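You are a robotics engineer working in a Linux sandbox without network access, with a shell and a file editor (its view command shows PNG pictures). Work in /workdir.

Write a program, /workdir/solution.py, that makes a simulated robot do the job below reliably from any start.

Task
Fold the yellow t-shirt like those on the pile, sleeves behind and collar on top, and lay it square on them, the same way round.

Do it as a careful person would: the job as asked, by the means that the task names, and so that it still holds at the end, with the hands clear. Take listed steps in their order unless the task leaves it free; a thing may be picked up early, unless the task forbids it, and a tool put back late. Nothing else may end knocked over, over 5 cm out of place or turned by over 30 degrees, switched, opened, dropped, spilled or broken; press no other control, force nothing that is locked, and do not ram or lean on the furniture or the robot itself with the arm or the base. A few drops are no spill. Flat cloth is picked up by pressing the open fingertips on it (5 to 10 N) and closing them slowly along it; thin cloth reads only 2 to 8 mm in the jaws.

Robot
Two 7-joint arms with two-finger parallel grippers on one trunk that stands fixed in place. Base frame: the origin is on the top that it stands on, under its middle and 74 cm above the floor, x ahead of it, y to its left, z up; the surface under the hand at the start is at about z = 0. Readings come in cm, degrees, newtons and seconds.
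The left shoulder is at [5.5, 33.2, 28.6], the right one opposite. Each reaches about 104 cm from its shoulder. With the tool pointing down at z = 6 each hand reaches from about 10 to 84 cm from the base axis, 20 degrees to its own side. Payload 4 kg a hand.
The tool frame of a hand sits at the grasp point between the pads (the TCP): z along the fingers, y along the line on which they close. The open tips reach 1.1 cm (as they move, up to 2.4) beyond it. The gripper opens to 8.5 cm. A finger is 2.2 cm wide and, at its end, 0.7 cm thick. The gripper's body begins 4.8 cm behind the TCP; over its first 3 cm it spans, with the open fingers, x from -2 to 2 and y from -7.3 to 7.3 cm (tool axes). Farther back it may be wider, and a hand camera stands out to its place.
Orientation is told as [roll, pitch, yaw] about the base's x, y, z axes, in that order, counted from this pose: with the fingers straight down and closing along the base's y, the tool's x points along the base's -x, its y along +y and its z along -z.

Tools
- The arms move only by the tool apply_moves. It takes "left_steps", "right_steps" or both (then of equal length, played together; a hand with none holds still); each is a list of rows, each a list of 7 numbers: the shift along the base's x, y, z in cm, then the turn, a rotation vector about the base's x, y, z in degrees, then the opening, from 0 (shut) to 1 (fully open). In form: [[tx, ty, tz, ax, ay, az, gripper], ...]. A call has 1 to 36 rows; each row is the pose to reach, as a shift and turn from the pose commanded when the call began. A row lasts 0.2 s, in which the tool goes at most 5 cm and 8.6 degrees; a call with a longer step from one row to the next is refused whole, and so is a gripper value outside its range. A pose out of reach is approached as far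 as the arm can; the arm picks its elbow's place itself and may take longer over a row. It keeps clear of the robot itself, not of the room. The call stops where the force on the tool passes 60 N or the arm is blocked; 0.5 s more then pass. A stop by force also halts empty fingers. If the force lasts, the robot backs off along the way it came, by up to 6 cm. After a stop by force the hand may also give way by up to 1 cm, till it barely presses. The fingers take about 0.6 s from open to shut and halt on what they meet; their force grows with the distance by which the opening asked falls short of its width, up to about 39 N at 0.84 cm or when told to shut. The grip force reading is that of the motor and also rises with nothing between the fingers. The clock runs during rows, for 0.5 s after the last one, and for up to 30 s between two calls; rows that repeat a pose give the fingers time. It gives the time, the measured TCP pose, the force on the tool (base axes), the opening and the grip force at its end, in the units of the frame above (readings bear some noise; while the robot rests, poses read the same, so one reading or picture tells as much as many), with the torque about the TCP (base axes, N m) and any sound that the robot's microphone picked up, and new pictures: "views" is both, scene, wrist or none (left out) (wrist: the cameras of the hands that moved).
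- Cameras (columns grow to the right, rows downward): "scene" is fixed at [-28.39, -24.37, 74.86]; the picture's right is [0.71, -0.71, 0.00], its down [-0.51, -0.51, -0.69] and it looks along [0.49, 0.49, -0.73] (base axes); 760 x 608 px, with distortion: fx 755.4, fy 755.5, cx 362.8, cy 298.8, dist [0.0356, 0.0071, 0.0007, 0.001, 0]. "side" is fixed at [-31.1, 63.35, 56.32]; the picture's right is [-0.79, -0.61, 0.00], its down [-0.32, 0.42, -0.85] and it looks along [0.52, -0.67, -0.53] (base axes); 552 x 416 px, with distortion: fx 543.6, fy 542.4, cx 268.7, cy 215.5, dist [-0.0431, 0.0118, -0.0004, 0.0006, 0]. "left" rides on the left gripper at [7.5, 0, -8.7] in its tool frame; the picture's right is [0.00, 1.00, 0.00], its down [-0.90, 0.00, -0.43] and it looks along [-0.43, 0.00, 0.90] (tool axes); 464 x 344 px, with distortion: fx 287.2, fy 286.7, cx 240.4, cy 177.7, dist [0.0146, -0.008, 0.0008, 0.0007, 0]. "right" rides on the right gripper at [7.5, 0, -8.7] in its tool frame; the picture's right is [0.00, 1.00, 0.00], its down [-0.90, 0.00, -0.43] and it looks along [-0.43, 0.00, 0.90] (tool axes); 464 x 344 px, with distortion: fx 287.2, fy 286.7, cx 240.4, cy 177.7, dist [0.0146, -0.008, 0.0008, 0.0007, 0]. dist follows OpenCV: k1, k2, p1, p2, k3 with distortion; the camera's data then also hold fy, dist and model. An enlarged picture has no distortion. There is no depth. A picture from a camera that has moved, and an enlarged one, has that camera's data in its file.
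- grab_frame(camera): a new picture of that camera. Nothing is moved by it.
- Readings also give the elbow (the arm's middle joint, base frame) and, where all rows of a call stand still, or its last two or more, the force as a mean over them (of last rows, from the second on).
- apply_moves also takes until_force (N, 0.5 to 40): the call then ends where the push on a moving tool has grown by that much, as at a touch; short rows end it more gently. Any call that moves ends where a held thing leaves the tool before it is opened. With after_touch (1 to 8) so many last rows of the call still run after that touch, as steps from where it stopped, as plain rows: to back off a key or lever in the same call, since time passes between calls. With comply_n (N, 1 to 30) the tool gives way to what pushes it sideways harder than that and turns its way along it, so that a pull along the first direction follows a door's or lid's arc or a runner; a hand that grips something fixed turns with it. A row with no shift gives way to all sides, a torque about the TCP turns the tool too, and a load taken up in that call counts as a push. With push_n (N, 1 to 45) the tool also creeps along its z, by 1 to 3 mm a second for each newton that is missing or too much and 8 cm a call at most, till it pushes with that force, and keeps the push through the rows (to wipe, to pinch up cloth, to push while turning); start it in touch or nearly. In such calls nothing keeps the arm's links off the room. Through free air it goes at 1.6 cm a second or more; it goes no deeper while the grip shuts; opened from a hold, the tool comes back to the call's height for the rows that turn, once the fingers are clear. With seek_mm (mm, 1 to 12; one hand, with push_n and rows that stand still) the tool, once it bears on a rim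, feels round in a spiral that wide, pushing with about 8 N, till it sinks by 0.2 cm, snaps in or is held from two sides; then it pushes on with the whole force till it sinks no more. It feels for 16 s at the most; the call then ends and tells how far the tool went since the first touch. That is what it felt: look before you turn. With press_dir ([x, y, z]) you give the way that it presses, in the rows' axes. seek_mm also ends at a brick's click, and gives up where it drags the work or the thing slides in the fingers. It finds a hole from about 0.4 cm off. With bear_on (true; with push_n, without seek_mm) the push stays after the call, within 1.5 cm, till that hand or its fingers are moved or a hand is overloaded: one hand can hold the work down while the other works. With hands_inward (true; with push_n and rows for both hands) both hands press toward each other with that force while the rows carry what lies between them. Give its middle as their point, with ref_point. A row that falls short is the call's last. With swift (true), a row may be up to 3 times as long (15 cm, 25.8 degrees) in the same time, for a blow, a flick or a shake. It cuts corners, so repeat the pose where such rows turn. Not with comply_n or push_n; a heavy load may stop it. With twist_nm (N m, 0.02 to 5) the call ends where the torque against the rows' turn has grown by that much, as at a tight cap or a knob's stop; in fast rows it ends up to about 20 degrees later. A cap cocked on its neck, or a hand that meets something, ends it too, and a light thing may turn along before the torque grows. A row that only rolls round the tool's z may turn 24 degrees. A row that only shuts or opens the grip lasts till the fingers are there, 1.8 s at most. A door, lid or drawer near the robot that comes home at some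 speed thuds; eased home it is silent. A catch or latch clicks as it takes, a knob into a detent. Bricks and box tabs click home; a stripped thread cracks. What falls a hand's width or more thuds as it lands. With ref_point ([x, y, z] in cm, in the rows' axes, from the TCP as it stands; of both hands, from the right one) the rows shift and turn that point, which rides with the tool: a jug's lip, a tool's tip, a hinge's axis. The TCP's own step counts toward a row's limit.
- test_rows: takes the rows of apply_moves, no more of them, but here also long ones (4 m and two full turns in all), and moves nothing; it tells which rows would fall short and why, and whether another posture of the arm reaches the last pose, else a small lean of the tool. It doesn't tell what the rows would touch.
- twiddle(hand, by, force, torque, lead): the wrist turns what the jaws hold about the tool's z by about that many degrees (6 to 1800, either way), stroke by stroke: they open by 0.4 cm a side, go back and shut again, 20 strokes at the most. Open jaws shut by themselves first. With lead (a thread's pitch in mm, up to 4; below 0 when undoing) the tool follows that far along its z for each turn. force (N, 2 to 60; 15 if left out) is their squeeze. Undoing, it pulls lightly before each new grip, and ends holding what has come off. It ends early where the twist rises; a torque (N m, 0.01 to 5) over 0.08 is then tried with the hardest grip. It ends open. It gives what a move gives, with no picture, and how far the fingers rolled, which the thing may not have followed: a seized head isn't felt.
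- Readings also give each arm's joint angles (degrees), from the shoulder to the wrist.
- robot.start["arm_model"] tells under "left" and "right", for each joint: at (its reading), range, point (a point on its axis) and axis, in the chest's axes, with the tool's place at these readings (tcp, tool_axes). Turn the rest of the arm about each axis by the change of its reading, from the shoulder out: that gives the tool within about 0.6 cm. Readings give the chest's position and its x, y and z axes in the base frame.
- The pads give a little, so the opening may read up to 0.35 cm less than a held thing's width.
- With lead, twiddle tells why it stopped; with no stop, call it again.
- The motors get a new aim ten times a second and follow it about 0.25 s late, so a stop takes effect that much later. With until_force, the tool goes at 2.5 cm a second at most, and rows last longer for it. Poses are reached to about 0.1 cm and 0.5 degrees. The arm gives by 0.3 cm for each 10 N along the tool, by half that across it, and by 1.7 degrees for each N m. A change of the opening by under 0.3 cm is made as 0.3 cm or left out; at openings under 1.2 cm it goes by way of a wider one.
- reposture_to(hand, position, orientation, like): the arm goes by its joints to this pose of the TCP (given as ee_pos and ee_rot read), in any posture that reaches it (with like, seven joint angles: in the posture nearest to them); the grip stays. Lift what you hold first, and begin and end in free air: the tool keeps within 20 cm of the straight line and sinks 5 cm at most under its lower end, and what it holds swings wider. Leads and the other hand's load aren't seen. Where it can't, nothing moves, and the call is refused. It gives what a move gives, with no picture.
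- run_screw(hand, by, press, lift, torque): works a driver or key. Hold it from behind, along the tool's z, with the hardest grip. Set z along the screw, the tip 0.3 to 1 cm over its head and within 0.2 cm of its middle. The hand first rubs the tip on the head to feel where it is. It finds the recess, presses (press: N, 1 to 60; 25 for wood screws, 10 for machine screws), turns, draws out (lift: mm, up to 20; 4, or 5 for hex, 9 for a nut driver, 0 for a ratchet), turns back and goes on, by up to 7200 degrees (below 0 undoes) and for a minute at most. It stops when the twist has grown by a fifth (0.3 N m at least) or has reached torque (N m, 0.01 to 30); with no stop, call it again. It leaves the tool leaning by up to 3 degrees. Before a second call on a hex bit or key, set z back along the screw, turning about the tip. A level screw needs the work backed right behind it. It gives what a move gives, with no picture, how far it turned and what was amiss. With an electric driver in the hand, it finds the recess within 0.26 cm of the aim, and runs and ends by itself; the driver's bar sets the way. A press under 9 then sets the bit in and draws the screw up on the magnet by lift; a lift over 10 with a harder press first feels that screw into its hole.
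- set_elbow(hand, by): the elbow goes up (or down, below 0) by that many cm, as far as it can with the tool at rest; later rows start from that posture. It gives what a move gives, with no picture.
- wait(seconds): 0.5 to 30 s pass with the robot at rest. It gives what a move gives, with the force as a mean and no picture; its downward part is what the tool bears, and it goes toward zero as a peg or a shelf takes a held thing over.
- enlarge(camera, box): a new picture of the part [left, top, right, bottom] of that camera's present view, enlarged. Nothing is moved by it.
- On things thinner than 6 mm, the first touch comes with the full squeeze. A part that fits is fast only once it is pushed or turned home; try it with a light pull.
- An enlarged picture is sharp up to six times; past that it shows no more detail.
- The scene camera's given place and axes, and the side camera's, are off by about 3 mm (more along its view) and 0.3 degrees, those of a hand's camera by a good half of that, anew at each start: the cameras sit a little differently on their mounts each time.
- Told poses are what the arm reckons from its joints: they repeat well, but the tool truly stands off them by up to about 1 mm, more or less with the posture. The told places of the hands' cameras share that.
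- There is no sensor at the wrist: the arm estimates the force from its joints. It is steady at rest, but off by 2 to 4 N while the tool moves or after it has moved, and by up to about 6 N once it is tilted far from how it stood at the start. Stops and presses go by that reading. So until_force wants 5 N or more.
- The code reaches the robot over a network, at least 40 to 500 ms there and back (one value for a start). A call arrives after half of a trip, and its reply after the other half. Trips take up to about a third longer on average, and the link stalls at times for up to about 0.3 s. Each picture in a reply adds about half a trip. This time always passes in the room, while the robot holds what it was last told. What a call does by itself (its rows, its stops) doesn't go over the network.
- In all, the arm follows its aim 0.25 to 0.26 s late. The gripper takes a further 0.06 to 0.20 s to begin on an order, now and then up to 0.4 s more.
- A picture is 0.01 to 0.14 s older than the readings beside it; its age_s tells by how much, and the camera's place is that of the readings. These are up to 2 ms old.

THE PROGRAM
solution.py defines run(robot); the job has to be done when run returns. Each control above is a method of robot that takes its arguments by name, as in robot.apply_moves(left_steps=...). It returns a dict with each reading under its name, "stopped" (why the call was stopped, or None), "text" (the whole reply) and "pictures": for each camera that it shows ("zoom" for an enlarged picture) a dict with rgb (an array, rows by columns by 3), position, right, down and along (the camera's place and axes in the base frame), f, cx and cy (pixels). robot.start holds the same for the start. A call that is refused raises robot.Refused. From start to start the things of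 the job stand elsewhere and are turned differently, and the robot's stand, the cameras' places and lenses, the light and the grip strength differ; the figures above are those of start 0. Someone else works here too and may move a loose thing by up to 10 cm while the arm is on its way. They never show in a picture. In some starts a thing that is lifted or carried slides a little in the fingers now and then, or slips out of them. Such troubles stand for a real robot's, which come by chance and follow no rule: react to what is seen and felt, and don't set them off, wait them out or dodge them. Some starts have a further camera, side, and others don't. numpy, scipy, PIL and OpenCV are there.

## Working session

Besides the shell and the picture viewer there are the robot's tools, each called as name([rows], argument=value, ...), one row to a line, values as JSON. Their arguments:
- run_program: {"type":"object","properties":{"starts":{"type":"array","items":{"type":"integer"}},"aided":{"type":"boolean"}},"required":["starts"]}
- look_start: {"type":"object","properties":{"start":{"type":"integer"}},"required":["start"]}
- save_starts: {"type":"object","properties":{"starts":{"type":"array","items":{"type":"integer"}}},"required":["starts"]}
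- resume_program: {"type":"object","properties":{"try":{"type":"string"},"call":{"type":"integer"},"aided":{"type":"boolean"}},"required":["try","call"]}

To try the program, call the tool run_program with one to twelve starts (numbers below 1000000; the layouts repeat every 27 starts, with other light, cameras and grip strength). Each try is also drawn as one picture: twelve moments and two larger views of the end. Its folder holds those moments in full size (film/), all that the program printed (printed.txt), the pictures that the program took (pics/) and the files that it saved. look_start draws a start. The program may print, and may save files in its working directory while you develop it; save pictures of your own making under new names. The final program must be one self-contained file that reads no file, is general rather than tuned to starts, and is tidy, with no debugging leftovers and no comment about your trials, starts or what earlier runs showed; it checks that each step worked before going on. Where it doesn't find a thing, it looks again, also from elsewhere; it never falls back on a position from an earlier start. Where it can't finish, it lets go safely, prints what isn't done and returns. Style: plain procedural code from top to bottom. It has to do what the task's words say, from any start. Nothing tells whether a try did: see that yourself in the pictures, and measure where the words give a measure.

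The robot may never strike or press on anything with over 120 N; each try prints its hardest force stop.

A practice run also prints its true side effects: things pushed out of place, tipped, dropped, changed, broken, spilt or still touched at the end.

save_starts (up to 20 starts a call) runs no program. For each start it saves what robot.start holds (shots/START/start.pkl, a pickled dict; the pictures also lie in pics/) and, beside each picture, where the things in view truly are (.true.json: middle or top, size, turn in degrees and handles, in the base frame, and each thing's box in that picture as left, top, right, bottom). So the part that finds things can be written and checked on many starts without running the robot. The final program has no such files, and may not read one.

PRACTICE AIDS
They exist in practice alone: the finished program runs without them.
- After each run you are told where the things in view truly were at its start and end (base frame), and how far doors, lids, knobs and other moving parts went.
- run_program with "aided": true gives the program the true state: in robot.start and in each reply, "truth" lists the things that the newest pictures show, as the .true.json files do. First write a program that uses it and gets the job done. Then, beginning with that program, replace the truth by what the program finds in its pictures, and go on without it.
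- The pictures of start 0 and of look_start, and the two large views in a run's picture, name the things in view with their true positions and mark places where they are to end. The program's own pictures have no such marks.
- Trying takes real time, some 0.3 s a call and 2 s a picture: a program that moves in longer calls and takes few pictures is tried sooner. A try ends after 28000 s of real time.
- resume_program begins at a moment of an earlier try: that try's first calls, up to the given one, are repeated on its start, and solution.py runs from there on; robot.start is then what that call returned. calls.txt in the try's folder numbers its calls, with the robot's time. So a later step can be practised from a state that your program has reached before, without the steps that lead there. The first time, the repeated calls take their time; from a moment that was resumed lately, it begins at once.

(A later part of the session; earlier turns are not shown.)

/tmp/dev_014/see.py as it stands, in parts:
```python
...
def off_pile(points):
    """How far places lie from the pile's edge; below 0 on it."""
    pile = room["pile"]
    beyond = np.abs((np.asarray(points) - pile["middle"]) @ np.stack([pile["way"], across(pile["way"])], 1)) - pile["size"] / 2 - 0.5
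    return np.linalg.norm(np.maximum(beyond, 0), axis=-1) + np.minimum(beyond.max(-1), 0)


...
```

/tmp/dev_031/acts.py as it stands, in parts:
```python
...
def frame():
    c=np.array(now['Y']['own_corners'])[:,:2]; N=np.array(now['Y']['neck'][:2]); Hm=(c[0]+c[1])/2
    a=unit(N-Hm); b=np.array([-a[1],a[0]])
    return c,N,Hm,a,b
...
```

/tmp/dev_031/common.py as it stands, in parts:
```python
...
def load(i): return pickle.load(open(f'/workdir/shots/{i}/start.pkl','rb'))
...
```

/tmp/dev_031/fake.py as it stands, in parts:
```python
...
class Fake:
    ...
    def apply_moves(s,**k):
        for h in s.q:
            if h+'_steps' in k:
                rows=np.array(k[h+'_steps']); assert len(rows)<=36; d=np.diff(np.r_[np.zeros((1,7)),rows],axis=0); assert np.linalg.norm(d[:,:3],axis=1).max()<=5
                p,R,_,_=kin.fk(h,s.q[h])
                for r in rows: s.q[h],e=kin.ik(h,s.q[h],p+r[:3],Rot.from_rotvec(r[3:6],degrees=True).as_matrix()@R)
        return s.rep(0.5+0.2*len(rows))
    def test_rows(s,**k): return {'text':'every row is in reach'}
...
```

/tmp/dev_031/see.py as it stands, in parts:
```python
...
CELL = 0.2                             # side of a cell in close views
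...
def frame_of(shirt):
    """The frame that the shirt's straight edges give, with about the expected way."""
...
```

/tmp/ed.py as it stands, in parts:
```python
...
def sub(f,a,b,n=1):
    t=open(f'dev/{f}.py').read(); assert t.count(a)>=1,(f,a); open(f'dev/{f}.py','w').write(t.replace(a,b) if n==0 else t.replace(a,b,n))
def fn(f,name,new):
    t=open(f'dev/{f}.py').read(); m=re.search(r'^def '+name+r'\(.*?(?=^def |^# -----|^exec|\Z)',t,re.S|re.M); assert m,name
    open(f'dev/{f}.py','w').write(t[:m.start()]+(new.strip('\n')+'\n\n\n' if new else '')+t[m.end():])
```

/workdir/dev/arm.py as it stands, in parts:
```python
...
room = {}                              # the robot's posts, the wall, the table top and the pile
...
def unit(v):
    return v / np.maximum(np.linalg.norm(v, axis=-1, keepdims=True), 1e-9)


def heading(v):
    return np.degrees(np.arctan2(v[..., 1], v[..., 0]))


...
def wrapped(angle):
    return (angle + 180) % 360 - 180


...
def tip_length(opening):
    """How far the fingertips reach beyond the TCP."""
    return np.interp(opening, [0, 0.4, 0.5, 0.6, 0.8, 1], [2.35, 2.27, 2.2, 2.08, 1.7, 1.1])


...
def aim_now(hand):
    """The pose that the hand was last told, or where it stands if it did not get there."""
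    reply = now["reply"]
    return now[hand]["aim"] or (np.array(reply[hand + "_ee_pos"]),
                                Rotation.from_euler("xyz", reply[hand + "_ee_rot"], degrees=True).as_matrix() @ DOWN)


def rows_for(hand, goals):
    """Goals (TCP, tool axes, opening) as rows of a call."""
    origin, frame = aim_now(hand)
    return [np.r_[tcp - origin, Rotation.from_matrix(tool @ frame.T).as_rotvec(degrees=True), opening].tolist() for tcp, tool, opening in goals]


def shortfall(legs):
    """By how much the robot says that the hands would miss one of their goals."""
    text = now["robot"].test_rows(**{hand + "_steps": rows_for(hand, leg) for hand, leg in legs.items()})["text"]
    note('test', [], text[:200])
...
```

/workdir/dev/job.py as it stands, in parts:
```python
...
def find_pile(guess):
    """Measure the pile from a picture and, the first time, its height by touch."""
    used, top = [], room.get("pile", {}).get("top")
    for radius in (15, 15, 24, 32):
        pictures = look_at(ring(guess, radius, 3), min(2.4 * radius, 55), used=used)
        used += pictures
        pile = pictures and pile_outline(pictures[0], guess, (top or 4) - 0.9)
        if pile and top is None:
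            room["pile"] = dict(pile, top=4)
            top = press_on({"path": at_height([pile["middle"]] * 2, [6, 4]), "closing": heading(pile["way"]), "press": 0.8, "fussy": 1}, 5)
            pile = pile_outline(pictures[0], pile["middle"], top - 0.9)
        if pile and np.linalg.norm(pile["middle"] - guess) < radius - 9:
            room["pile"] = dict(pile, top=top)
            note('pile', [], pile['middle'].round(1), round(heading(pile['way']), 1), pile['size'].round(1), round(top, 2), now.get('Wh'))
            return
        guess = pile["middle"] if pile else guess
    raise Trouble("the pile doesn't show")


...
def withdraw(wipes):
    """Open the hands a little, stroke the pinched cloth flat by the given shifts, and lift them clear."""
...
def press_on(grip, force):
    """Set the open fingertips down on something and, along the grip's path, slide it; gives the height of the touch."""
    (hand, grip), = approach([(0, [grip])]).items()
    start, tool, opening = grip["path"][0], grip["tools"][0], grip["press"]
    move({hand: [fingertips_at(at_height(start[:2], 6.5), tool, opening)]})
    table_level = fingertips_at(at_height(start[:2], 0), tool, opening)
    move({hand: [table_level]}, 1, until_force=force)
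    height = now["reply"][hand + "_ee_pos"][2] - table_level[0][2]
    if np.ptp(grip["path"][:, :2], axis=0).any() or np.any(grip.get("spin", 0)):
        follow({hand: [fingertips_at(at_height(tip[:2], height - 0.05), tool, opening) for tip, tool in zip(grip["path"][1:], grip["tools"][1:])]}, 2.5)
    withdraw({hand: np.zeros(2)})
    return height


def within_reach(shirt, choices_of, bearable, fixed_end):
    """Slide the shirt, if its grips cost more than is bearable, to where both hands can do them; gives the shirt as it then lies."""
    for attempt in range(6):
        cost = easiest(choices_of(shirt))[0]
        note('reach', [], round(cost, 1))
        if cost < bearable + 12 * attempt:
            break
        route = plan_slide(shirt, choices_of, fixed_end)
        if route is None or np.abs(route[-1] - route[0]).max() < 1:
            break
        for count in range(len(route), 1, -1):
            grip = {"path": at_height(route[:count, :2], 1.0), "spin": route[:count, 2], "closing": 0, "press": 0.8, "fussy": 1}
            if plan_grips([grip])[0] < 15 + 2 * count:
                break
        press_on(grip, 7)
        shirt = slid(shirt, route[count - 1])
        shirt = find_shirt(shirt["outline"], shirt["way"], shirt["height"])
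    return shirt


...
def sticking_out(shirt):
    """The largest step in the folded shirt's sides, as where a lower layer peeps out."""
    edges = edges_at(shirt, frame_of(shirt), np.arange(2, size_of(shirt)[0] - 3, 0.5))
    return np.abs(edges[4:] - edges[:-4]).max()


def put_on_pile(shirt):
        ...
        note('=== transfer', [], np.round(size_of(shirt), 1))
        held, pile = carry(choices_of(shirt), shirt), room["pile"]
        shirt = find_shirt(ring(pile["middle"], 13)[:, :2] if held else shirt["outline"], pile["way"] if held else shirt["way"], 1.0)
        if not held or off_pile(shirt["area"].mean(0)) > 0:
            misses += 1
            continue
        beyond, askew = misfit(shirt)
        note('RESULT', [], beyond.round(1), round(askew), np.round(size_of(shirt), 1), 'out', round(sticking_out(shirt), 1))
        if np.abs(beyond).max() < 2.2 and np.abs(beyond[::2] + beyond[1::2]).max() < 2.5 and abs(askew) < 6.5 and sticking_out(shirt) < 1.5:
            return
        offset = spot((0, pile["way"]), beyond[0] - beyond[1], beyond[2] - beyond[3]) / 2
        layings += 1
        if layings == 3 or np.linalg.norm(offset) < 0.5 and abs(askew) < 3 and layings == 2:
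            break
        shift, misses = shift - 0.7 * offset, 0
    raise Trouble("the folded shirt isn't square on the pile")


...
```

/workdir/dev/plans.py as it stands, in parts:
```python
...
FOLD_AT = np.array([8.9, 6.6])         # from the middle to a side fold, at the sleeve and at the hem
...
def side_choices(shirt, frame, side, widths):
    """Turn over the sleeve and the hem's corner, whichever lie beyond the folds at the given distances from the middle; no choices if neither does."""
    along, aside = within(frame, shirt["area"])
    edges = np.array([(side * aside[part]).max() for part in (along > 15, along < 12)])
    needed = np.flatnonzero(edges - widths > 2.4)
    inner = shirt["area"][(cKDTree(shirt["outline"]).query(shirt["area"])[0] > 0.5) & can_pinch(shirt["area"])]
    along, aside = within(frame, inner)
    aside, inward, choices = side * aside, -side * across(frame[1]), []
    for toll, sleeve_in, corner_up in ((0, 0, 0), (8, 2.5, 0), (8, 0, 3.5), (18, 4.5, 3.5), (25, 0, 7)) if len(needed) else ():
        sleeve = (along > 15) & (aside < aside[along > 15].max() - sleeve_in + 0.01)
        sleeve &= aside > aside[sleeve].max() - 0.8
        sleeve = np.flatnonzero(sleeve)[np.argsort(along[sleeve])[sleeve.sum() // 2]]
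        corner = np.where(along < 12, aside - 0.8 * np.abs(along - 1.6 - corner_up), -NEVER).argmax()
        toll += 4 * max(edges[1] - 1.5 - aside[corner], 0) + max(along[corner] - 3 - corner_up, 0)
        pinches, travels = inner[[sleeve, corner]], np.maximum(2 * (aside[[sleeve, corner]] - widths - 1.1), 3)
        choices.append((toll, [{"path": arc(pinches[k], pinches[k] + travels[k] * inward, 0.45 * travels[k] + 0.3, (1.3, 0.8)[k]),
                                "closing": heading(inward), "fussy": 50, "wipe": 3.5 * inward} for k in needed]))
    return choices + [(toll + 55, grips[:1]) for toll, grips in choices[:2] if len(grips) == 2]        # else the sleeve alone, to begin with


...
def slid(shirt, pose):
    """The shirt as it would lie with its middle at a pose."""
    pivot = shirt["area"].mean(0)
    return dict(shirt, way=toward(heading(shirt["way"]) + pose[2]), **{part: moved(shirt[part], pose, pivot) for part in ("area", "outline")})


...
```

View /workdir/dev/v.png

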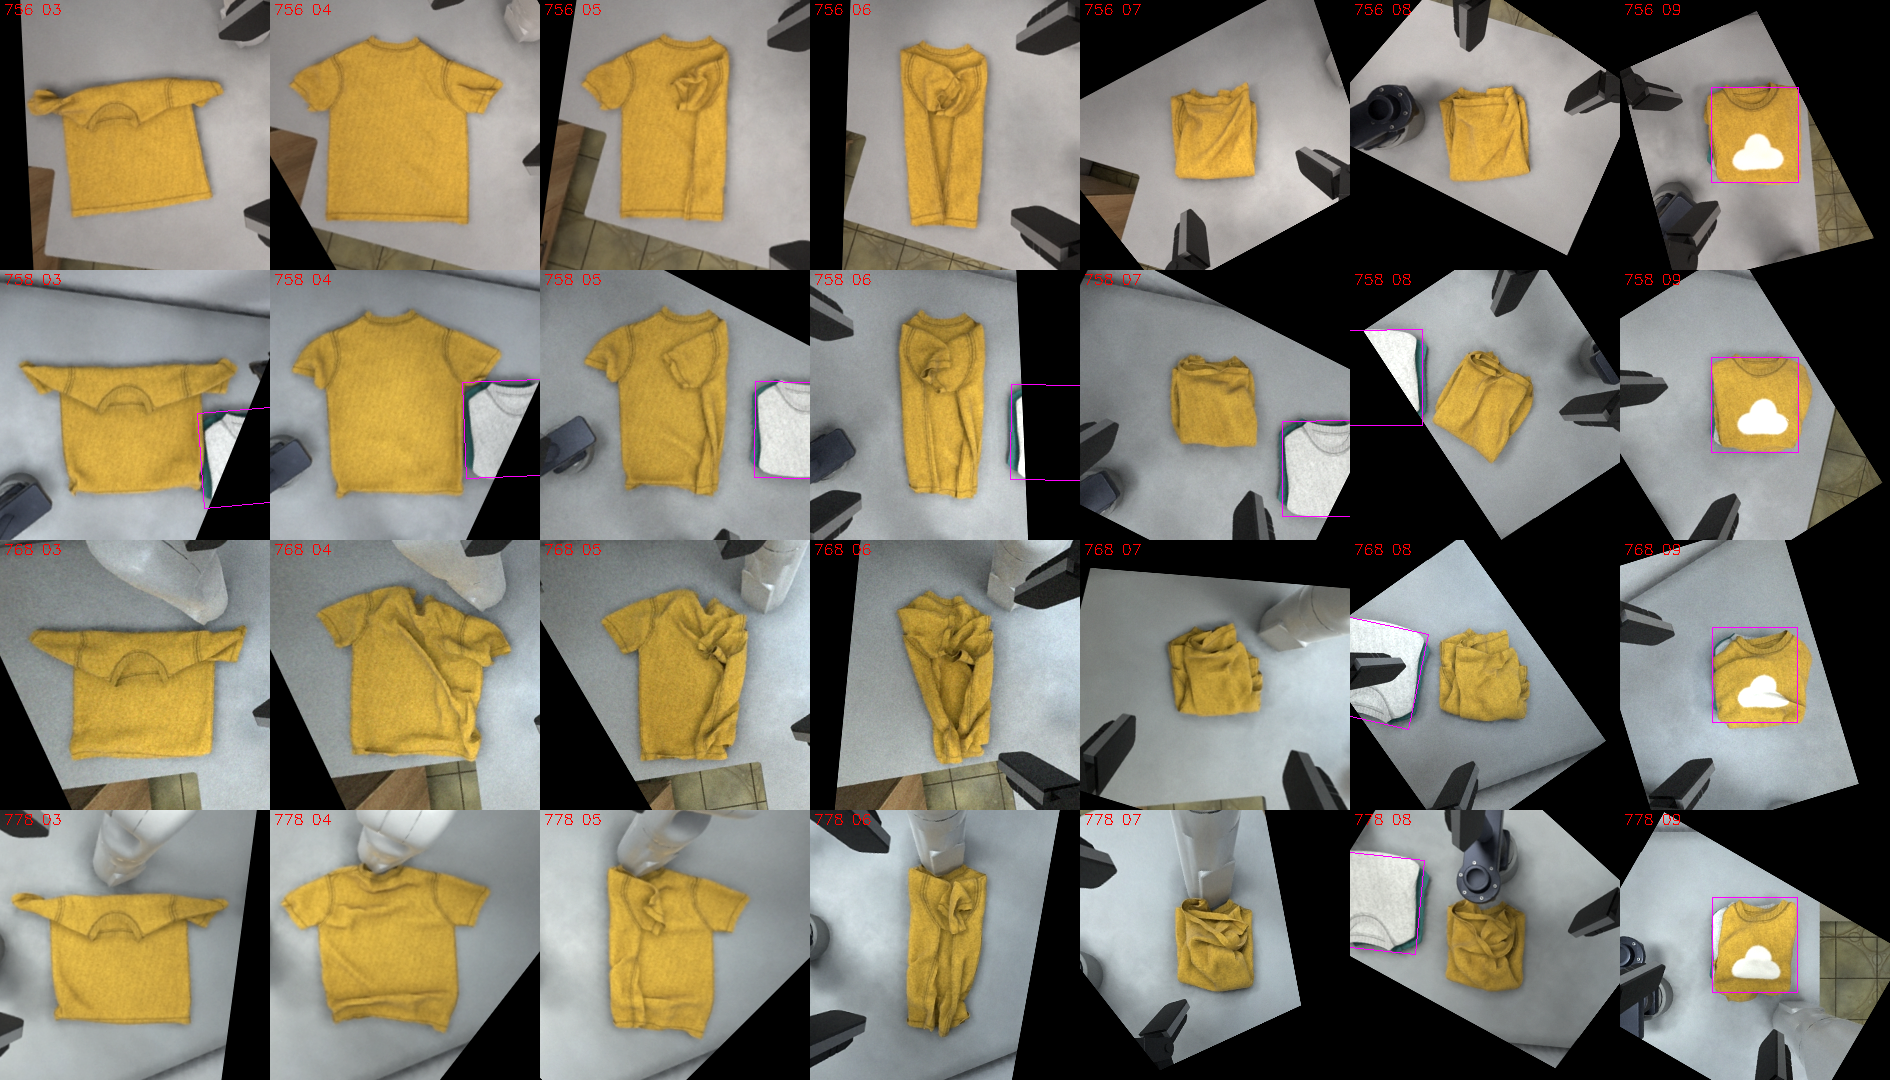

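```bash
cd /workdir; awk '/stack/{p=1} p' runs/033_start764/log.txt | awk '/move True/{exit} {print}' | cut -c1-330; grep -h "\] test" runs/03[123]_start*/log.txt | grep -i short | cut -c1-260 | sed 's/^[^]]*] //' | head -40
```

```text
[1931s t=558.3] stack [18.7 16.6] 
[1931s t=558.3] reach 1000.0 
[1942s t=558.3] slide plan 18.2 8.8 [-19.  29.   0.] [-13.  13. 195.] 3.7 
[1942s t=558.3] plan 2.5 {'right': ([-19.2, 29.1, 1.0], [-0.15, 0.09, -0.98], 60)} 
[1959s t=577.7] hop left [154, 4, -24, 138, 3, 38, -93] 
[1964s t=581.8] hop left [78, 3, -1, 138, 0, 38, -90] 
[1968s t=585.8] hop left [51, 16, 0, 66, 0, 97, -90] 
[1972s t=589.5] hop right [149, 0, 0, 86, 0, 94, -90] 
[1974s t=591.0] hop right [134, -13, 0, 97, 0, 96, -89] 
[1976s t=592.9] hop right [106, -13, 0, 97, 0, 96, -89] 
[1978s t=594.4] hop right [93, 0, 0, 86, 0, 94, -90] 
[1982s t=598.2] hop right [97, 56, -28, 58, 19, 62, -150] 
[1984s t=598.2] test right hand would fall short: row 10 (row 10: the arm would meet the robot's body; short by 2.8 cm and 146.0 degrees; another posture of the arm reaches the last pose) 
[1984s t=598.2] plan 17.6 {'right': ([-19.2, 29.1, 1.0], [-0.17, 0.0, -0.98], 90)} 
[1987s t=601.0] hop right [97, 60, -29, 50, 16, 71, -117] 
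[1988s t=601.0] test right hand would fall short: row 10 (row 10: the arm would meet the robot's body; short by 2.1 cm and 112.0 degrees; another posture of the arm reaches the last pose) 
[1988s t=601.0] plan 35.4 {'right': ([-19.2, 29.1, 1.0], [-0.43, 0.25, -0.87], 60)} 
[1990s t=603.3] hop left [65, 16, 0, 66, 0, 97, -90] 
[1992s t=606.0] hop right [92, 47, -17, 82, -18, 33, -118] 
[1996s t=606.0] test right hand would fall short: row 5, 6, 7, 8, 9, 10 (row 5: the arm would meet the other arm; short by 1.3 cm and 11.0 degrees; another posture of the arm reaches the last pose) 
test right hand would fall short: row 10 (row 10: the arm would meet the robot's body; short by 1.2 cm and 67.0 degrees; another posture of the arm reaches the last pose) 
test left hand would fall short: row 11 (row 11: the arm would meet the robot's body; short by 1.5 cm and 126.0 degrees; another posture of the arm reaches the last pose) 
test left hand would fall short: row 11 (row 11: the arm would meet the robot's body; short by 1.7 cm and 148.0 degrees; another posture of the arm reaches the last pose) 
test right hand would fall short: row 10 (row 10: joint 7 at its end (1 is at the shoulder); short by 0.8 cm and 50.0 degrees; another posture of the arm reaches the last pose) 
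test right hand would fall short: row 9 (row 9: the arm would meet the other arm; short by 1.5 cm and 2.0 degrees; another posture of the arm reaches the last pose) 
test right hand would fall short: row 18 (row 18: the arm would meet the other arm; short by 0.8 cm and 59.0 degrees; another posture of the arm reaches the last pose) 
test right hand would fall short: row 16, 17, 18 (row 16: joint 7 at its end (1 is at the shoulder); short by 2.1 cm and 142.0 degrees; another posture of the arm reaches the last pose) 
test right hand would fall short: row 10 (row 10: the arm would meet the robot's body; short by 2.8 cm and 146.0 degrees; another posture of the arm reaches the last pose) 
test right hand would fall short: row 10 (row 10: the arm would meet the robot's body; short by 2.1 cm and 112.0 degrees; another posture of the arm reaches the last pose) 
test right hand would fall short: row 5, 6, 7, 8, 9, 10 (row 5: the arm would meet the other arm; short by 1.3 cm and 11.0 degrees; another posture of the arm reaches the last pose) 
test right hand would fall short: row 9 (row 9: the arm would meet the other arm; short by 1.3 cm and 2.0 degrees; another posture of the arm reaches the last pose) 
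test left hand would fall short: row 6 (row 6: the arm would meet the other arm; short by 0.3 cm and 0.0 degrees; another posture of the arm reaches the last pose) 
```

```bash
cd /workdir; grep -h "SHORT" runs/03[123]_start*/log.txt | cut -c1-250 | head -40; for r in 031 032 033; do for d in runs/${r}_start*; do s=${d##*start}; echo "$s L$((s%27)) $(grep -E '\] stack' $d/log.txt | head -1 | sed 's/.*stack//') $(grep RESULT $d/log.txt | head -1 | sed 's/.*RESULT//')"; done; done
```

```text
     SHORT ["left hand out of reach, approached as far as the arm can: row 6 (row 6: the arm would meet the robot's body; short by 0.9 cm and 0.0 degrees)"]
     SHORT ["left hand out of reach, approached as far as the arm can: row 4 (row 4: the arm would meet the robot's body; short by 1.0 cm and 0.0 degrees)"]
     SHORT ['left hand out of reach, approached as far as the arm can: row 2 (row 2: the arm would meet the other arm; short by 0.5 cm and 0.0 degrees)']
     SHORT ['left hand out of reach, approached as far as the arm can: row 3 (row 3: joint 4 at its end (1 is at the shoulder); short by 0.9 cm and 0.0 degrees)']
     SHORT ['left hand out of reach, approached as far as the arm can: row 1 (row 1: joint 4 at its end (1 is at the shoulder); short by 2.0 cm and 1.0 degrees)']
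     SHORT ['right hand out of reach, approached as far as the arm can: row 3 (row 3: joint 4 at its end (1 is at the shoulder); short by 0.9 cm and 0.0 degrees)']
     SHORT ['right hand out of reach, approached as far as the arm can: row 1 (row 1: joint 4 at its end (1 is at the shoulder); short by 1.9 cm and 1.0 degrees)']
     SHORT ['left hand out of reach, approached as far as the arm can: row 7 (row 7: joint 1, 7 at its end (1 is at the shoulder); short by 0.8 cm and 0.0 degrees)']
     SHORT ['right hand out of reach, approached as far as the arm can: row 3 (row 3: the arm would meet the other arm; short by 0.4 cm and 3.0 degrees)']
     SHORT ['right hand out of reach, approached as far as the arm can: row 1 (row 1: the arm would meet the other arm; short by 0.6 cm and 7.0 degrees)']
     SHORT ['left hand out of reach, approached as far as the arm can: row 7 (row 7: joint 1, 7 at its end (1 is at the shoulder); short by 0.5 cm and 0.0 degrees)']
     SHORT ['left hand out of reach, approached as far as the arm can: row 4 (row 4: the arm would meet the other arm; short by 0.3 cm and 0.0 degrees)']
     SHORT ["left hand out of reach, approached as far as the arm can: row 3 (row 3: the arm would meet the robot's body; short by 0.6 cm and 0.0 degrees)"]
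702 L0  [19.  17.4]   [-0.6  0.  -0.   0.3] -1 [19.7 18.9] out 0.5 
703 L1  [19.  15.4]   [-0.   0.8 -1.2  0. ] 2 [21.2 17. ] out 0.4 
707 L5  [18.9 14.9]   [-0.6 -0.1  0.  -0.8] 1 [19.3 17.6] out 1.1 
710 L8  [18.3 16.7]   [-0.5  0.3 -0.2 -1.1] 2 [19.9 16.7] out 0.4 
712 L10  [18.9 18.5]   [-0.7  0.9 -0.2  0.6] -1 [20.6 19.2] out 0.9 
714 L12  
717 L15  [19.  17.2]   [ 0.6  0.1 -0.6 -0.8] 0 [21.1 17.1] out 0.3 
718 L16  [19.  19.2]   [-1.4  3.  -0.   0.9] -4 [20.5 19.7] out 1.8 
721 L19  [18.7 19.4]   [-2.3  0.1  1.5  0.4] 0 [18.2 20.2] out 1.3 
724 L22  
725 L23  [18.  15.6]   [-1.   0.   0.2 -0.9] 2 [19.2 17.2] out 0.4 
727 L25  [18.5 16.1]   [-0.5 -0.3 -0.9 -0.4] 1 [19.3 17.5] out 0.4 
732 L3  [18.2 16.2]   [-0.8  0.5 -1.   0.2] 0 [20.1 17.5] out 0.4 
733 L4  [19.2 17.1]   [ 0.1  0.3 -0.2 -0.3] -1 [20.5 17.9] out 0.4 
735 L6  [19.  17.3]   [-0.8  0.3 -0.1 -0.4] 0 [19.9 17.9] out 0.6 
738 L9  [18.7 17. ]   [-0.  -0.9 -0.6 -0.6] -2 [19.4 17.7] out 0.4 
740 L11  [19.  18.4]   [-0.2  1.  -0.2 -0.2] 0 [21.2 18.4] out 0.3 
741 L12  [17.9 18. ]   [-2.1  0.9 -0.7  1. ] -7 [18.9 18. ] out 1.3 
742 L13  [18.2 17.4]   [-0.2 -0.3 -0.3  0.1] -5 [19.4 18.3] out 0.7 
743 L14  [18.1 17. ]   [ 0.7 -0.9  0.4 -0.2] -5 [19.3 18.6] out 0.5 
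745 L16  [18.8 16. ]   [-0.  -0.2 -1.2 -0.3] -1 [20.  17.2] out 0.4 
748 L19  [19.5 17. ]   [-0.6  0.2  1.3 -0.6] 3 [20.  19.2] out 0.5 
751 L22  
753 L24  [18.6 16.8]   [ 0.1  2.5  0.  -0.9] -2 [22.4 17. ] out 0.6 
756 L0  [19.  17.4]   [ 0.1 -0.   0.9  0.2] 3 [20.5 19.7] out 0.8 
757 L1  [18.7 15.6]   [ 0.6 -0.5 -0.5  0.6] -3 [19.5 18.6] out 0.8 
758 L2  [18.5 17.6]   [-0.1 -0.5 -0.6  2.2] 0 [19.6 20.4] out 0.9 
759 L3  
760 L4  [18.7 17.5]   [ 0.2  0.2 -0.1 -0.7] 1 [20.4 17.7] out 0.5 
764 L8  [18.7 16.6]   [ 7.1 -0.4 -0.1 -0.5] 2 [26.9 18. ] out 2.0 
768 L12  [18.2 18.4]   [-1.6  0.8 -0.6  2.2] 3 [19.1 20.2] out 1.5 
770 L14  [19.  17.3]   [ 0.2 -0.9 -0.4 -1.1] 0 [19.4 17.1] out 0.3 
772 L16  [18.7 17. ]   [ 0.6 -0.3 -0.5  0.1] 0 [20.6 18.3] out 0.5 
777 L21  [19.1 17.9]   [ 0.  -0.4  0.5 -0.3] 0 [19.9 18.7] out 0.4 
778 L22  [18.2 15.8]   [-1.2  1.5 -0.7 -0.6] -6 [21.  15.9] out 0.8 
780 L24  [18.3 15.8]   [ 0.2 -1.4 -1.1 -0.7] -2 [18.8 16.5] out 0.5 
```

```bash
cd /workdir; ls runs/033_start764 | head -40; grep -m3 apply_moves runs/033_start764/calls.txt | cut -c1-400; grep -h "slide plan" runs/03[0-3]_start*/log.txt | awk '{print}' | sed 's/.*slide plan//' | awk -F'[][]' '{split($4,a," "); print a[3]}' | sort -n | uniq -c | tr '\n' ';'; grep -l "195\.\]\|180\.\]" runs/0[23][0-9]_start*/log.txt | head -20
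```

```text
calls.txt
film
film.png
log.txt
pics
printed.txt
solution.py
state01.pkl
state02.pkl
state03.pkl
state04.pkl
state05.pkl
state06.pkl
state07.pkl
state08.pkl
state09.pkl
state10.pkl
state11.pkl
state12.pkl
state13.pkl
state14.pkl
state15.pkl
state16.pkl
state17.pkl
state18.pkl
1 1.2 s apply_moves
5 22.9 s apply_moves
7 24.2 s apply_moves
      2 -195.;      9 -180.;      8 -165.;      1 -150.;      1 -135.;      1 -120.;      1 -90.;      1 -60.;      5 -45.;      4 -30.;      2 -15.;      4 0.;      1 30.;      1 45.;      1 60.;      1 90.;      2 105.;      8 120.;     14 135.;      2 150.;      7 165.;      8 180.;      8 195.;runs/021_start517/log.txt
runs/022_start600/log.txt
runs/023_start625/log.txt
runs/023_start627/log.txt
runs/023_start629/log.txt
runs/023_start632/log.txt
runs/023_start634/log.txt
runs/023_start647/log.txt
runs/027_start648/log.txt
runs/027_start657/log.txt
runs/027_start662/log.txt
runs/027_start663/log.txt
runs/027_start668/log.txt
runs/027_start672/log.txt
runs/030_start681/log.txt
runs/030_start684/log.txt
runs/030_start690/log.txt
runs/030_start692/log.txt
runs/030_start696/log.txt
runs/030_start701/log.txt
```

```bash
cd /workdir; for d in $(grep -l "slide plan.*195\.\]\|slide plan.*180\.\]" runs/03[0-3]_start*/log.txt); do echo "## $d"; awk '/stack/{p=1} p' $d | awk '/=== transfer/{exit} {print}' | grep -E "slide plan|\] plan|\] test|reach|REFUSED|TROUBLE" | cut -c1-150 | sed 's/^[^]]*] //' ; done | head -90
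```

```text
## runs/030_start681/log.txt
reach 1000.0 
slide plan 8.8 5.4 [33.  6.  0.] [  25.   -8. -165.] 3.4 
plan 0.2 {'left': ([33.2, 6.1, 1.0], [0.0, 0.0, -1.0], 0)} 
test every row is in reach 
reach 3.5 
## runs/030_start684/log.txt
reach 1000.0 
slide plan 8.8 5.0 [27.  0.  0.] [ 27. -10. 195.] 2.0 
plan 0.2 {'right': ([27.1, 0.1, 1.0], [0.0, 0.0, -1.0], 0)} 
test right hand would fall short: row 10 (row 10: the arm would meet the robot's body; short by 1.2 cm and 69.0 degrees; another postu
plan 15.3 {'left': ([27.1, 0.1, 1.0], [0.0, 0.0, -1.0], 0)} 
test every row is in reach 
reach 5.0 
## runs/030_start690/log.txt
## runs/030_start692/log.txt
reach 1000.0 
slide plan 18.4 7.6 [-19.  26.   0.] [ -13.   14. -180.] 4.4 
plan 18.9 {'left': ([-18.9, 25.8, 1.0], [0.0, 0.0, -1.0], 30)} 
test left hand would fall short: row 10 (row 10: joint 4 at its end (1 is at the shoulder); short by 1.6 cm and 156.0 degrees; another
plan 34.7 {'right': ([-18.9, 25.8, 1.0], [-0.0, 0.5, -0.87], 0)} 
test right hand would fall short: row 10 (row 10: the arm would meet the robot's body; short by 2.2 cm and 201.0 degrees; another post
plan 49.6 {'right': ([-18.9, 25.8, 1.0], [0.17, 0.3, -0.94], 150)} 
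test right hand would fall short: row 10 (row 10: the arm would meet the robot's body; short by 1.3 cm and 104.0 degrees; another post
reach 12.3 
## runs/030_start696/log.txt
reach 1000.0 
slide plan 31.1 7.6 [-18.  32.   0.] [-16.  14. 180.] 6.0 
plan 2.3 {'right': ([-17.6, 31.6, 1.0], [-0.15, 0.09, -0.98], 60)} 
test every row is in reach 
reach 33.3 
slide plan 31.4 6.2 [-16.  13.   0.] [-18.  15.   0.] 7.0 
plan 0.9 {'left': ([-15.9, 13.4, 1.0], [0.09, 0.15, -0.98], 150)} 
test every row is in reach 
reach 25.9 
## runs/030_start701/log.txt
reach 28.2 
slide plan 9.5 4.8 [29.  3.  0.] [ 21. -13. 180.] 2.4 
plan 0.2 {'left': ([28.9, 3.1, 1.0], [0.0, 0.0, -1.0], 0)} 
test every row is in reach 
reach 6.8 
## runs/031_start702/log.txt
reach 1000.0 
slide plan 19.5 7.6 [-22.  31.   0.] [ -12.   15. -180.] 3.7 
plan 9.4 {'left': ([-22.0, 30.8, 1.0], [-0.09, 0.15, -0.98], 30)} 
test every row is in reach 
     SHORT ["left hand out of reach, approached as far as the arm can: row 6 (row 6: the arm would meet the robot's body; short by 0.9 cm and 0.0 degr
reach 20.3 
## runs/031_start703/log.txt
reach 1000.0 
slide plan 43.5 10.0 [-19.  24.   0.] [-29.  18. 195.] 9.2 
plan 2.3 {'left': ([-19.0, 24.5, 1.0], [0.15, -0.09, -0.98], 60)} 
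test every row is in reach 
reach 40.4 
slide plan 25.2 6.4 [-30.  18.   0.] [-12.  10.   0.] 2.1 
plan 1.8 {'left': ([-29.6, 18.1, 1.0], [0.0, 0.0, -1.0], 60)} 
test every row is in reach 
reach 18.7 
## runs/031_start717/log.txt
reach 54.9 
slide plan 8.6 5.5 [29.  3.  0.] [ 27. -11. 195.] 3.0 
plan 0.2 {'right': ([28.7, 3.2, 1.0], [0.0, 0.0, -1.0], 0)} 
test right hand would fall short: row 10 (row 10: the arm would meet the robot's body; short by 1.2 cm and 67.0 degrees; another postu
plan 15.3 {'left': ([28.7, 3.2, 1.0], [0.0, 0.0, -1.0], 0)} 
test every row is in reach 
reach 4.1 
## runs/031_start718/log.txt
reach 1000.0 
slide plan 17.0 8.1 [-25.  34.   0.] [-15.  14. 180.] 4.8 
plan 2.1 {'left': ([-25.1, 34.2, 1.0], [0.09, 0.15, -0.98], 150)} 
test left hand would fall short: row 11 (row 11: the arm would meet the robot's body; short by 1.5 cm and 126.0 degrees; another postu
plan 17.5 {'left': ([-25.1, 34.2, 1.0], [0.15, 0.09, -0.98], 120)} 
test left hand would fall short: row 11 (row 11: the arm would meet the robot's body; short by 1.7 cm and 148.0 degrees; another postu
plan 32.7 {'left': ([-25.1, 34.2, 1.0], [0.09, 0.15, -0.98], 150)} 
test every row is in reach 
reach 9.2 
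## runs/032_start732/log.txt
reach 1000.0 
slide plan 22.8 7.9 [-24.  29.   0.] [ -12.   11. -180.] 1.5 
plan 3.0 {'left': ([-23.6, 28.9, 1.0], [0.0, 0.17, -0.98], 0)} 
test every row is in reach 
reach 21.3 
## runs/032_start733/log.txt
reach 38.8 
slide plan 12.4 7.1 [26.  4.  0.] [  30.   -4. -120.] 2.6 
plan 0.1 {'right': ([25.7, 4.3, 1.0], [0.0, 0.0, -1.0], 0)} 
test every row is in reach 
reach 7.8 
## runs/032_start735/log.txt
reach 1000.0 
```

```bash
cd /workdir; cat /tmp/st.py; cat > /tmp/t20.py <<'E'
import sys,glob,pickle; sys.path.insert(0,'/workdir/dev')
from see import *
for run in sys.argv[1:]:
  for d in sorted(glob.glob(f'/workdir/runs/{run}_start*')):
    out=[]; prev=None
    for f in sorted(glob.glob(d+'/state*.pkl')):
        tag,sh,rm,Y,more=pickle.load(open(f,'rb')); room.update(rm)
        A=len(sh['area'])*CELL**2
        if f[-6:-4]>'05' and A<420 and off_pile(sh['area'].mean(0))>0:
            fr=frame_of(sh); out.append((f[-6:-4],round(wrapped(heading(fr[1])-heading(sh['way']))), 'turn', round(wrapped(heading(sh['way'])-prev)) if prev is not None else None))
        prev=heading(sh['way'])
    print(d[-3:],int(d[-3:])%27,out[1:])
E
export OMP_NUM_THREADS=1; python /tmp/t20.py 030 031 032 033
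```

```text
import sys,glob,pickle,re,os,time; sys.path.insert(0,'/workdir/dev'); os.chdir('/tmp')
from job import *; from fake import Fake
def state(run,s,k):
    now.clear(); now['missed']=[]; room.clear()
    rb=Fake(s if os.path.exists(f'/workdir/shots/{s}') else s%27); now['robot']=rb; now['reply']=rb.start; read_arms(rb.start)
    tag,sh,rm,Y,more=pickle.load(open(sorted(glob.glob(f'/workdir/runs/{run}_start{s}/state*.pkl'))[k],'rb')); room.update(rm)
    f=f'/workdir/frames/reach{s}.pkl'
    if not os.path.exists(f): chart_reach(); pickle.dump([now[h]['reach'] for h in HANDS],open(f,'wb'))
    now['left']['reach'],now['right']['reach']=pickle.load(open(f,'rb'))
    return sh
677 2 [('08', 10, 'turn', -165)]
678 3 [('08', 3, 'turn', 120), ('09', -1, 'turn', 60)]
681 6 [('09', 0, 'turn', -165)]
682 7 [('09', 7, 'turn', 0)]
684 9 [('11', -11, 'turn', -165)]
690 15 [('07', 2, 'turn', 135)]
692 17 [('08', 12, 'turn', 180)]
693 18 [('09', -4, 'turn', 45)]
695 20 [('08', -6, 'turn', 135)]
696 21 [('09', 0, 'turn', -180), ('10', -1, 'turn', 0)]
697 22 []
701 26 [('08', -2, 'turn', -180)]
702 0 [('09', 10, 'turn', -180)]
703 1 [('08', -6, 'turn', -165), ('09', -6, 'turn', 0)]
707 5 []
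710 8 [('08', -2, 'turn', 105)]
712 10 []
714 12 []
717 15 [('08', -18, 'turn', -165)]
718 16 [('10', 5, 'turn', -180)]
721 19 []
724 22 []
725 23 [('09', -2, 'turn', 90)]
727 25 []
732 3 [('09', 10, 'turn', -180)]
733 4 [('09', 9, 'turn', -120)]
735 6 [('08', 11, 'turn', -165)]
738 9 [('08', -16, 'turn', -165)]
740 11 [('10', 8, 'turn', -180)]
741 12 [('08', 2, 'turn', 165)]
742 13 [('08', -6, 'turn', 165)]
743 14 [('10', 8, 'turn', -165)]
745 16 [('08', 9, 'turn', -180)]
748 19 []
751 22 []
753 24 [('10', -11, 'turn', -165)]
756 0 [('08', 7, 'turn', -180)]
757 1 [('08', -2, 'turn', 180)]
758 2 [('08', -26, 'turn', -180)]
759 3 []
760 4 [('08', 9, 'turn', -150)]
764 8 [('09', 3, 'turn', -165), ('10', 4, 'turn', -15), ('11', 6, 'turn', 0), ('12', 5, 'turn', 0)]
768 12 [('08', 0, 'turn', 165)]
770 14 [('08', -4, 'turn', -165)]
772 16 [('08', 4, 'turn', -165)]
777 21 [('08', 2, 'turn', -180)]
778 22 [('08', -2, 'turn', 30)]
780 24 [('09', 10, 'turn', -165)]
```

```bash
cd /workdir; cp -r dev /tmp/dev_033; cat /tmp/ed.py; cat > /tmp/e1.py <<'E'
import sys; sys.path.insert(0,'/tmp')
from ed import *
fn('arm','rows_for','''def rows_for(hand, goals):
    """Goals (TCP, tool axes, opening) as rows of a call."""
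    (origin, frame), rows, turned = aim_now(hand), [], np.zeros(3)
    for tcp, tool, opening in goals:
        shortest = Rotation.from_matrix(tool @ frame.T).as_rotvec(degrees=True)
        turned = shortest - 360 * unit(shortest) * (shortest @ turned < -120 ** 2)        # a turn goes on past half a circle
        rows.append(np.r_[tcp - origin, turned, opening].tolist())
    return rows
''')
sub('job','''slide it; gives the height of the touch."""''','''slide it; gives the height of the touch and the pose (x, y, turn) reached."""''')
sub('job','''    withdraw({hand: np.zeros(2)})
    return height
''','''    tcp, turned = aim_now(hand)
    withdraw({hand: np.zeros(2)})
    return height, np.r_[(tcp + tip_length(opening) * turned[:, 2])[:2], heading(turned[:, 1]) - heading(tool[:, 1])]
''')
sub('job','''"press": 0.8, "fussy": 1}, 5)''','''"press": 0.8, "fussy": 1}, 5)[0]''')
sub('job','''        press_on(grip, 7)
        shirt = slid(shirt, route[count - 1])
''','''        shirt = slid(shirt, press_on(grip, 7)[1])
''')
sub('plans','needed = np.flatnonzero(edges - widths > 2.4)','needed = np.flatnonzero(edges > FOLD_AT[0] + 2.6)')
sub('job','''        if np.abs(beyond).max() < 2.2 and np.abs(beyond[::2] + beyond[1::2]).max() < 2.5 and abs(askew) < 6.5 and sticking_out(shirt) < 1.5:
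''','''        if max(np.abs(beyond).max(), np.abs(beyond[::2] + beyond[1::2]).max()) < 2.5 and abs(askew) < 7 and sticking_out(shirt) < 1.6:
''')
sub('job','''        if layings == 3 or np.linalg.norm(offset) < 0.5 and abs(askew) < 3 and layings == 2:
''','''        if layings == 3 or np.linalg.norm(offset) < 1 and abs(askew) < 5:        # laying it anew mends its place, not its shape
''')
E
python /tmp/e1.py; diff -r /tmp/dev_033 dev | grep -v pycache | head -70
cat > solution.py <<'E'
import numpy as np
def run(robot):
    r = robot.start
    print(r["left_joint angles"], r["right_joint angles"])
    rows = [[0, 0, 0, 0, 0, -8.0 * k, 1] for k in range(1, 26)]
    for hand in ("left", "right"):
        for s in (1, -1):
            rr = [[0, 0, 0, 0, 0, s * a[5], 1] for a in rows]
            try:
                t = robot.test_rows(**{hand + "_steps": rr[4::5]})["text"]; print(hand, s, t[:200])
                if "short" not in t:
                    q = robot.apply_moves(**{hand + "_steps": rr}); print(q["stopped"], q[hand + "_ee_rot"], q[hand + "_joint angles"]); break
            except robot.Refused as e: print("refused", e)
E
```

```text
import re,os
os.chdir('/workdir')
def sub(f,a,b,n=1):
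    t=open(f'dev/{f}.py').read(); assert t.count(a)>=1,(f,a); open(f'dev/{f}.py','w').write(t.replace(a,b) if n==0 else t.replace(a,b,n))
def fn(f,name,new):
    t=open(f'dev/{f}.py').read(); m=re.search(r'^def '+name+r'\(.*?(?=^def |^# -----|^exec|\Z)',t,re.S|re.M); assert m,name
    open(f'dev/{f}.py','w').write(t[:m.start()]+(new.strip('\n')+'\n\n\n' if new else '')+t[m.end():])
diff -r /tmp/dev_033/arm.py dev/arm.py
411,412c411,416
<     origin, frame = aim_now(hand)
<     return [np.r_[tcp - origin, Rotation.from_matrix(tool @ frame.T).as_rotvec(degrees=True), opening].tolist() for tcp, tool, opening in goals]
---
>     (origin, frame), rows, turned = aim_now(hand), [], np.zeros(3)
>     for tcp, tool, opening in goals:
>         shortest = Rotation.from_matrix(tool @ frame.T).as_rotvec(degrees=True)
>         turned = shortest - 360 * unit(shortest) * (shortest @ turned < -120 ** 2)        # a turn goes on past half a circle
>         rows.append(np.r_[tcp - origin, turned, opening].tolist())
>     return rows
diff -r /tmp/dev_033/job.py dev/job.py
45c45
<             top = press_on({"path": at_height([pile["middle"]] * 2, [6, 4]), "closing": heading(pile["way"]), "press": 0.8, "fussy": 1}, 5)
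---
>             top = press_on({"path": at_height([pile["middle"]] * 2, [6, 4]), "closing": heading(pile["way"]), "press": 0.8, "fussy": 1}, 5)[0]
165c165
<     """Set the open fingertips down on something and, along the grip's path, slide it; gives the height of the touch."""
---
>     """Set the open fingertips down on something and, along the grip's path, slide it; gives the height of the touch and the pose (x, y, turn) reached."""
173a174
>     tcp, turned = aim_now(hand)
175c176
<     return height
---
>     return height, np.r_[(tcp + tip_length(opening) * turned[:, 2])[:2], heading(turned[:, 1]) - heading(tool[:, 1])]
192,193c193
<         press_on(grip, 7)
<         shirt = slid(shirt, route[count - 1])
---
>         shirt = slid(shirt, press_on(grip, 7)[1])
372c372
<         if np.abs(beyond).max() < 2.2 and np.abs(beyond[::2] + beyond[1::2]).max() < 2.5 and abs(askew) < 6.5 and sticking_out(shirt) < 1.5:
---
>         if max(np.abs(beyond).max(), np.abs(beyond[::2] + beyond[1::2]).max()) < 2.5 and abs(askew) < 7 and sticking_out(shirt) < 1.6:
376c376
<         if layings == 3 or np.linalg.norm(offset) < 0.5 and abs(askew) < 3 and layings == 2:
---
>         if layings == 3 or np.linalg.norm(offset) < 1 and abs(askew) < 5:        # laying it anew mends its place, not its shape
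diff -r /tmp/dev_033/plans.py dev/plans.py
74c74
<     needed = np.flatnonzero(edges - widths > 2.4)
---
>     needed = np.flatnonzero(edges > FOLD_AT[0] + 2.6)
```

run_program(starts=[0], aided=true)

```text
start 0: the program ran to its end; ended at 12 s after 4 calls; force stops 0; side effects: none; picture: runs/034_start0/film.png
truly, at the start (base frame, cm): yellow t-shirt middle [-14.4, 10.9, 2.3], its own corners (two of the hem, then the upper outer ends) [[-19.4, 3.3, 0.2], [-10.3, 4.0, 1.5], [-4.3, 8.4, 1.1], [-23.9, 15.8, 0.1]], the middle of its top edge [-4.3, 16.0, 1.4], 24% lying open; folded white t-shirt middle [24.2, -2.7, 3.0], turned -53.0 degrees; folded teal t-shirt middle [24.3, -2.1, 1.0], turned -55.0 degrees
truly, at the end (base frame, cm): yellow t-shirt middle [-14.4, 10.9, 2.3], its own corners (two of the hem, then the upper outer ends) [[-19.4, 3.3, 0.2], [-10.3, 4.0, 1.5], [-4.3, 8.4, 1.1], [-23.9, 15.8, 0.1]], the middle of its top edge [-4.3, 16.0, 1.4], 24% lying open; folded white t-shirt middle [24.2, -2.7, 3.0], turned -53.0 degrees; folded teal t-shirt middle [24.3, -2.1, 1.0], turned -55.0 degrees
[-70.0, -33.8, -33.2, 115.7, -17.8, 93.4, -139.7] [53.3, 28.3, 1.4, 72.1, -0.7, 79.6, 128.0]
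left 1 every row is in reach
None [-0.2, 0.2, 159.7] [3.0, -21.9, -2.6, 116.5, -0.9, 85.1, 14.9]
right 1 every row is in reach
None [-0.2, -0.1, 159.6] [78.0, 32.4, 45.6, 73.5, -22.8, 83.1, -54.7]
```

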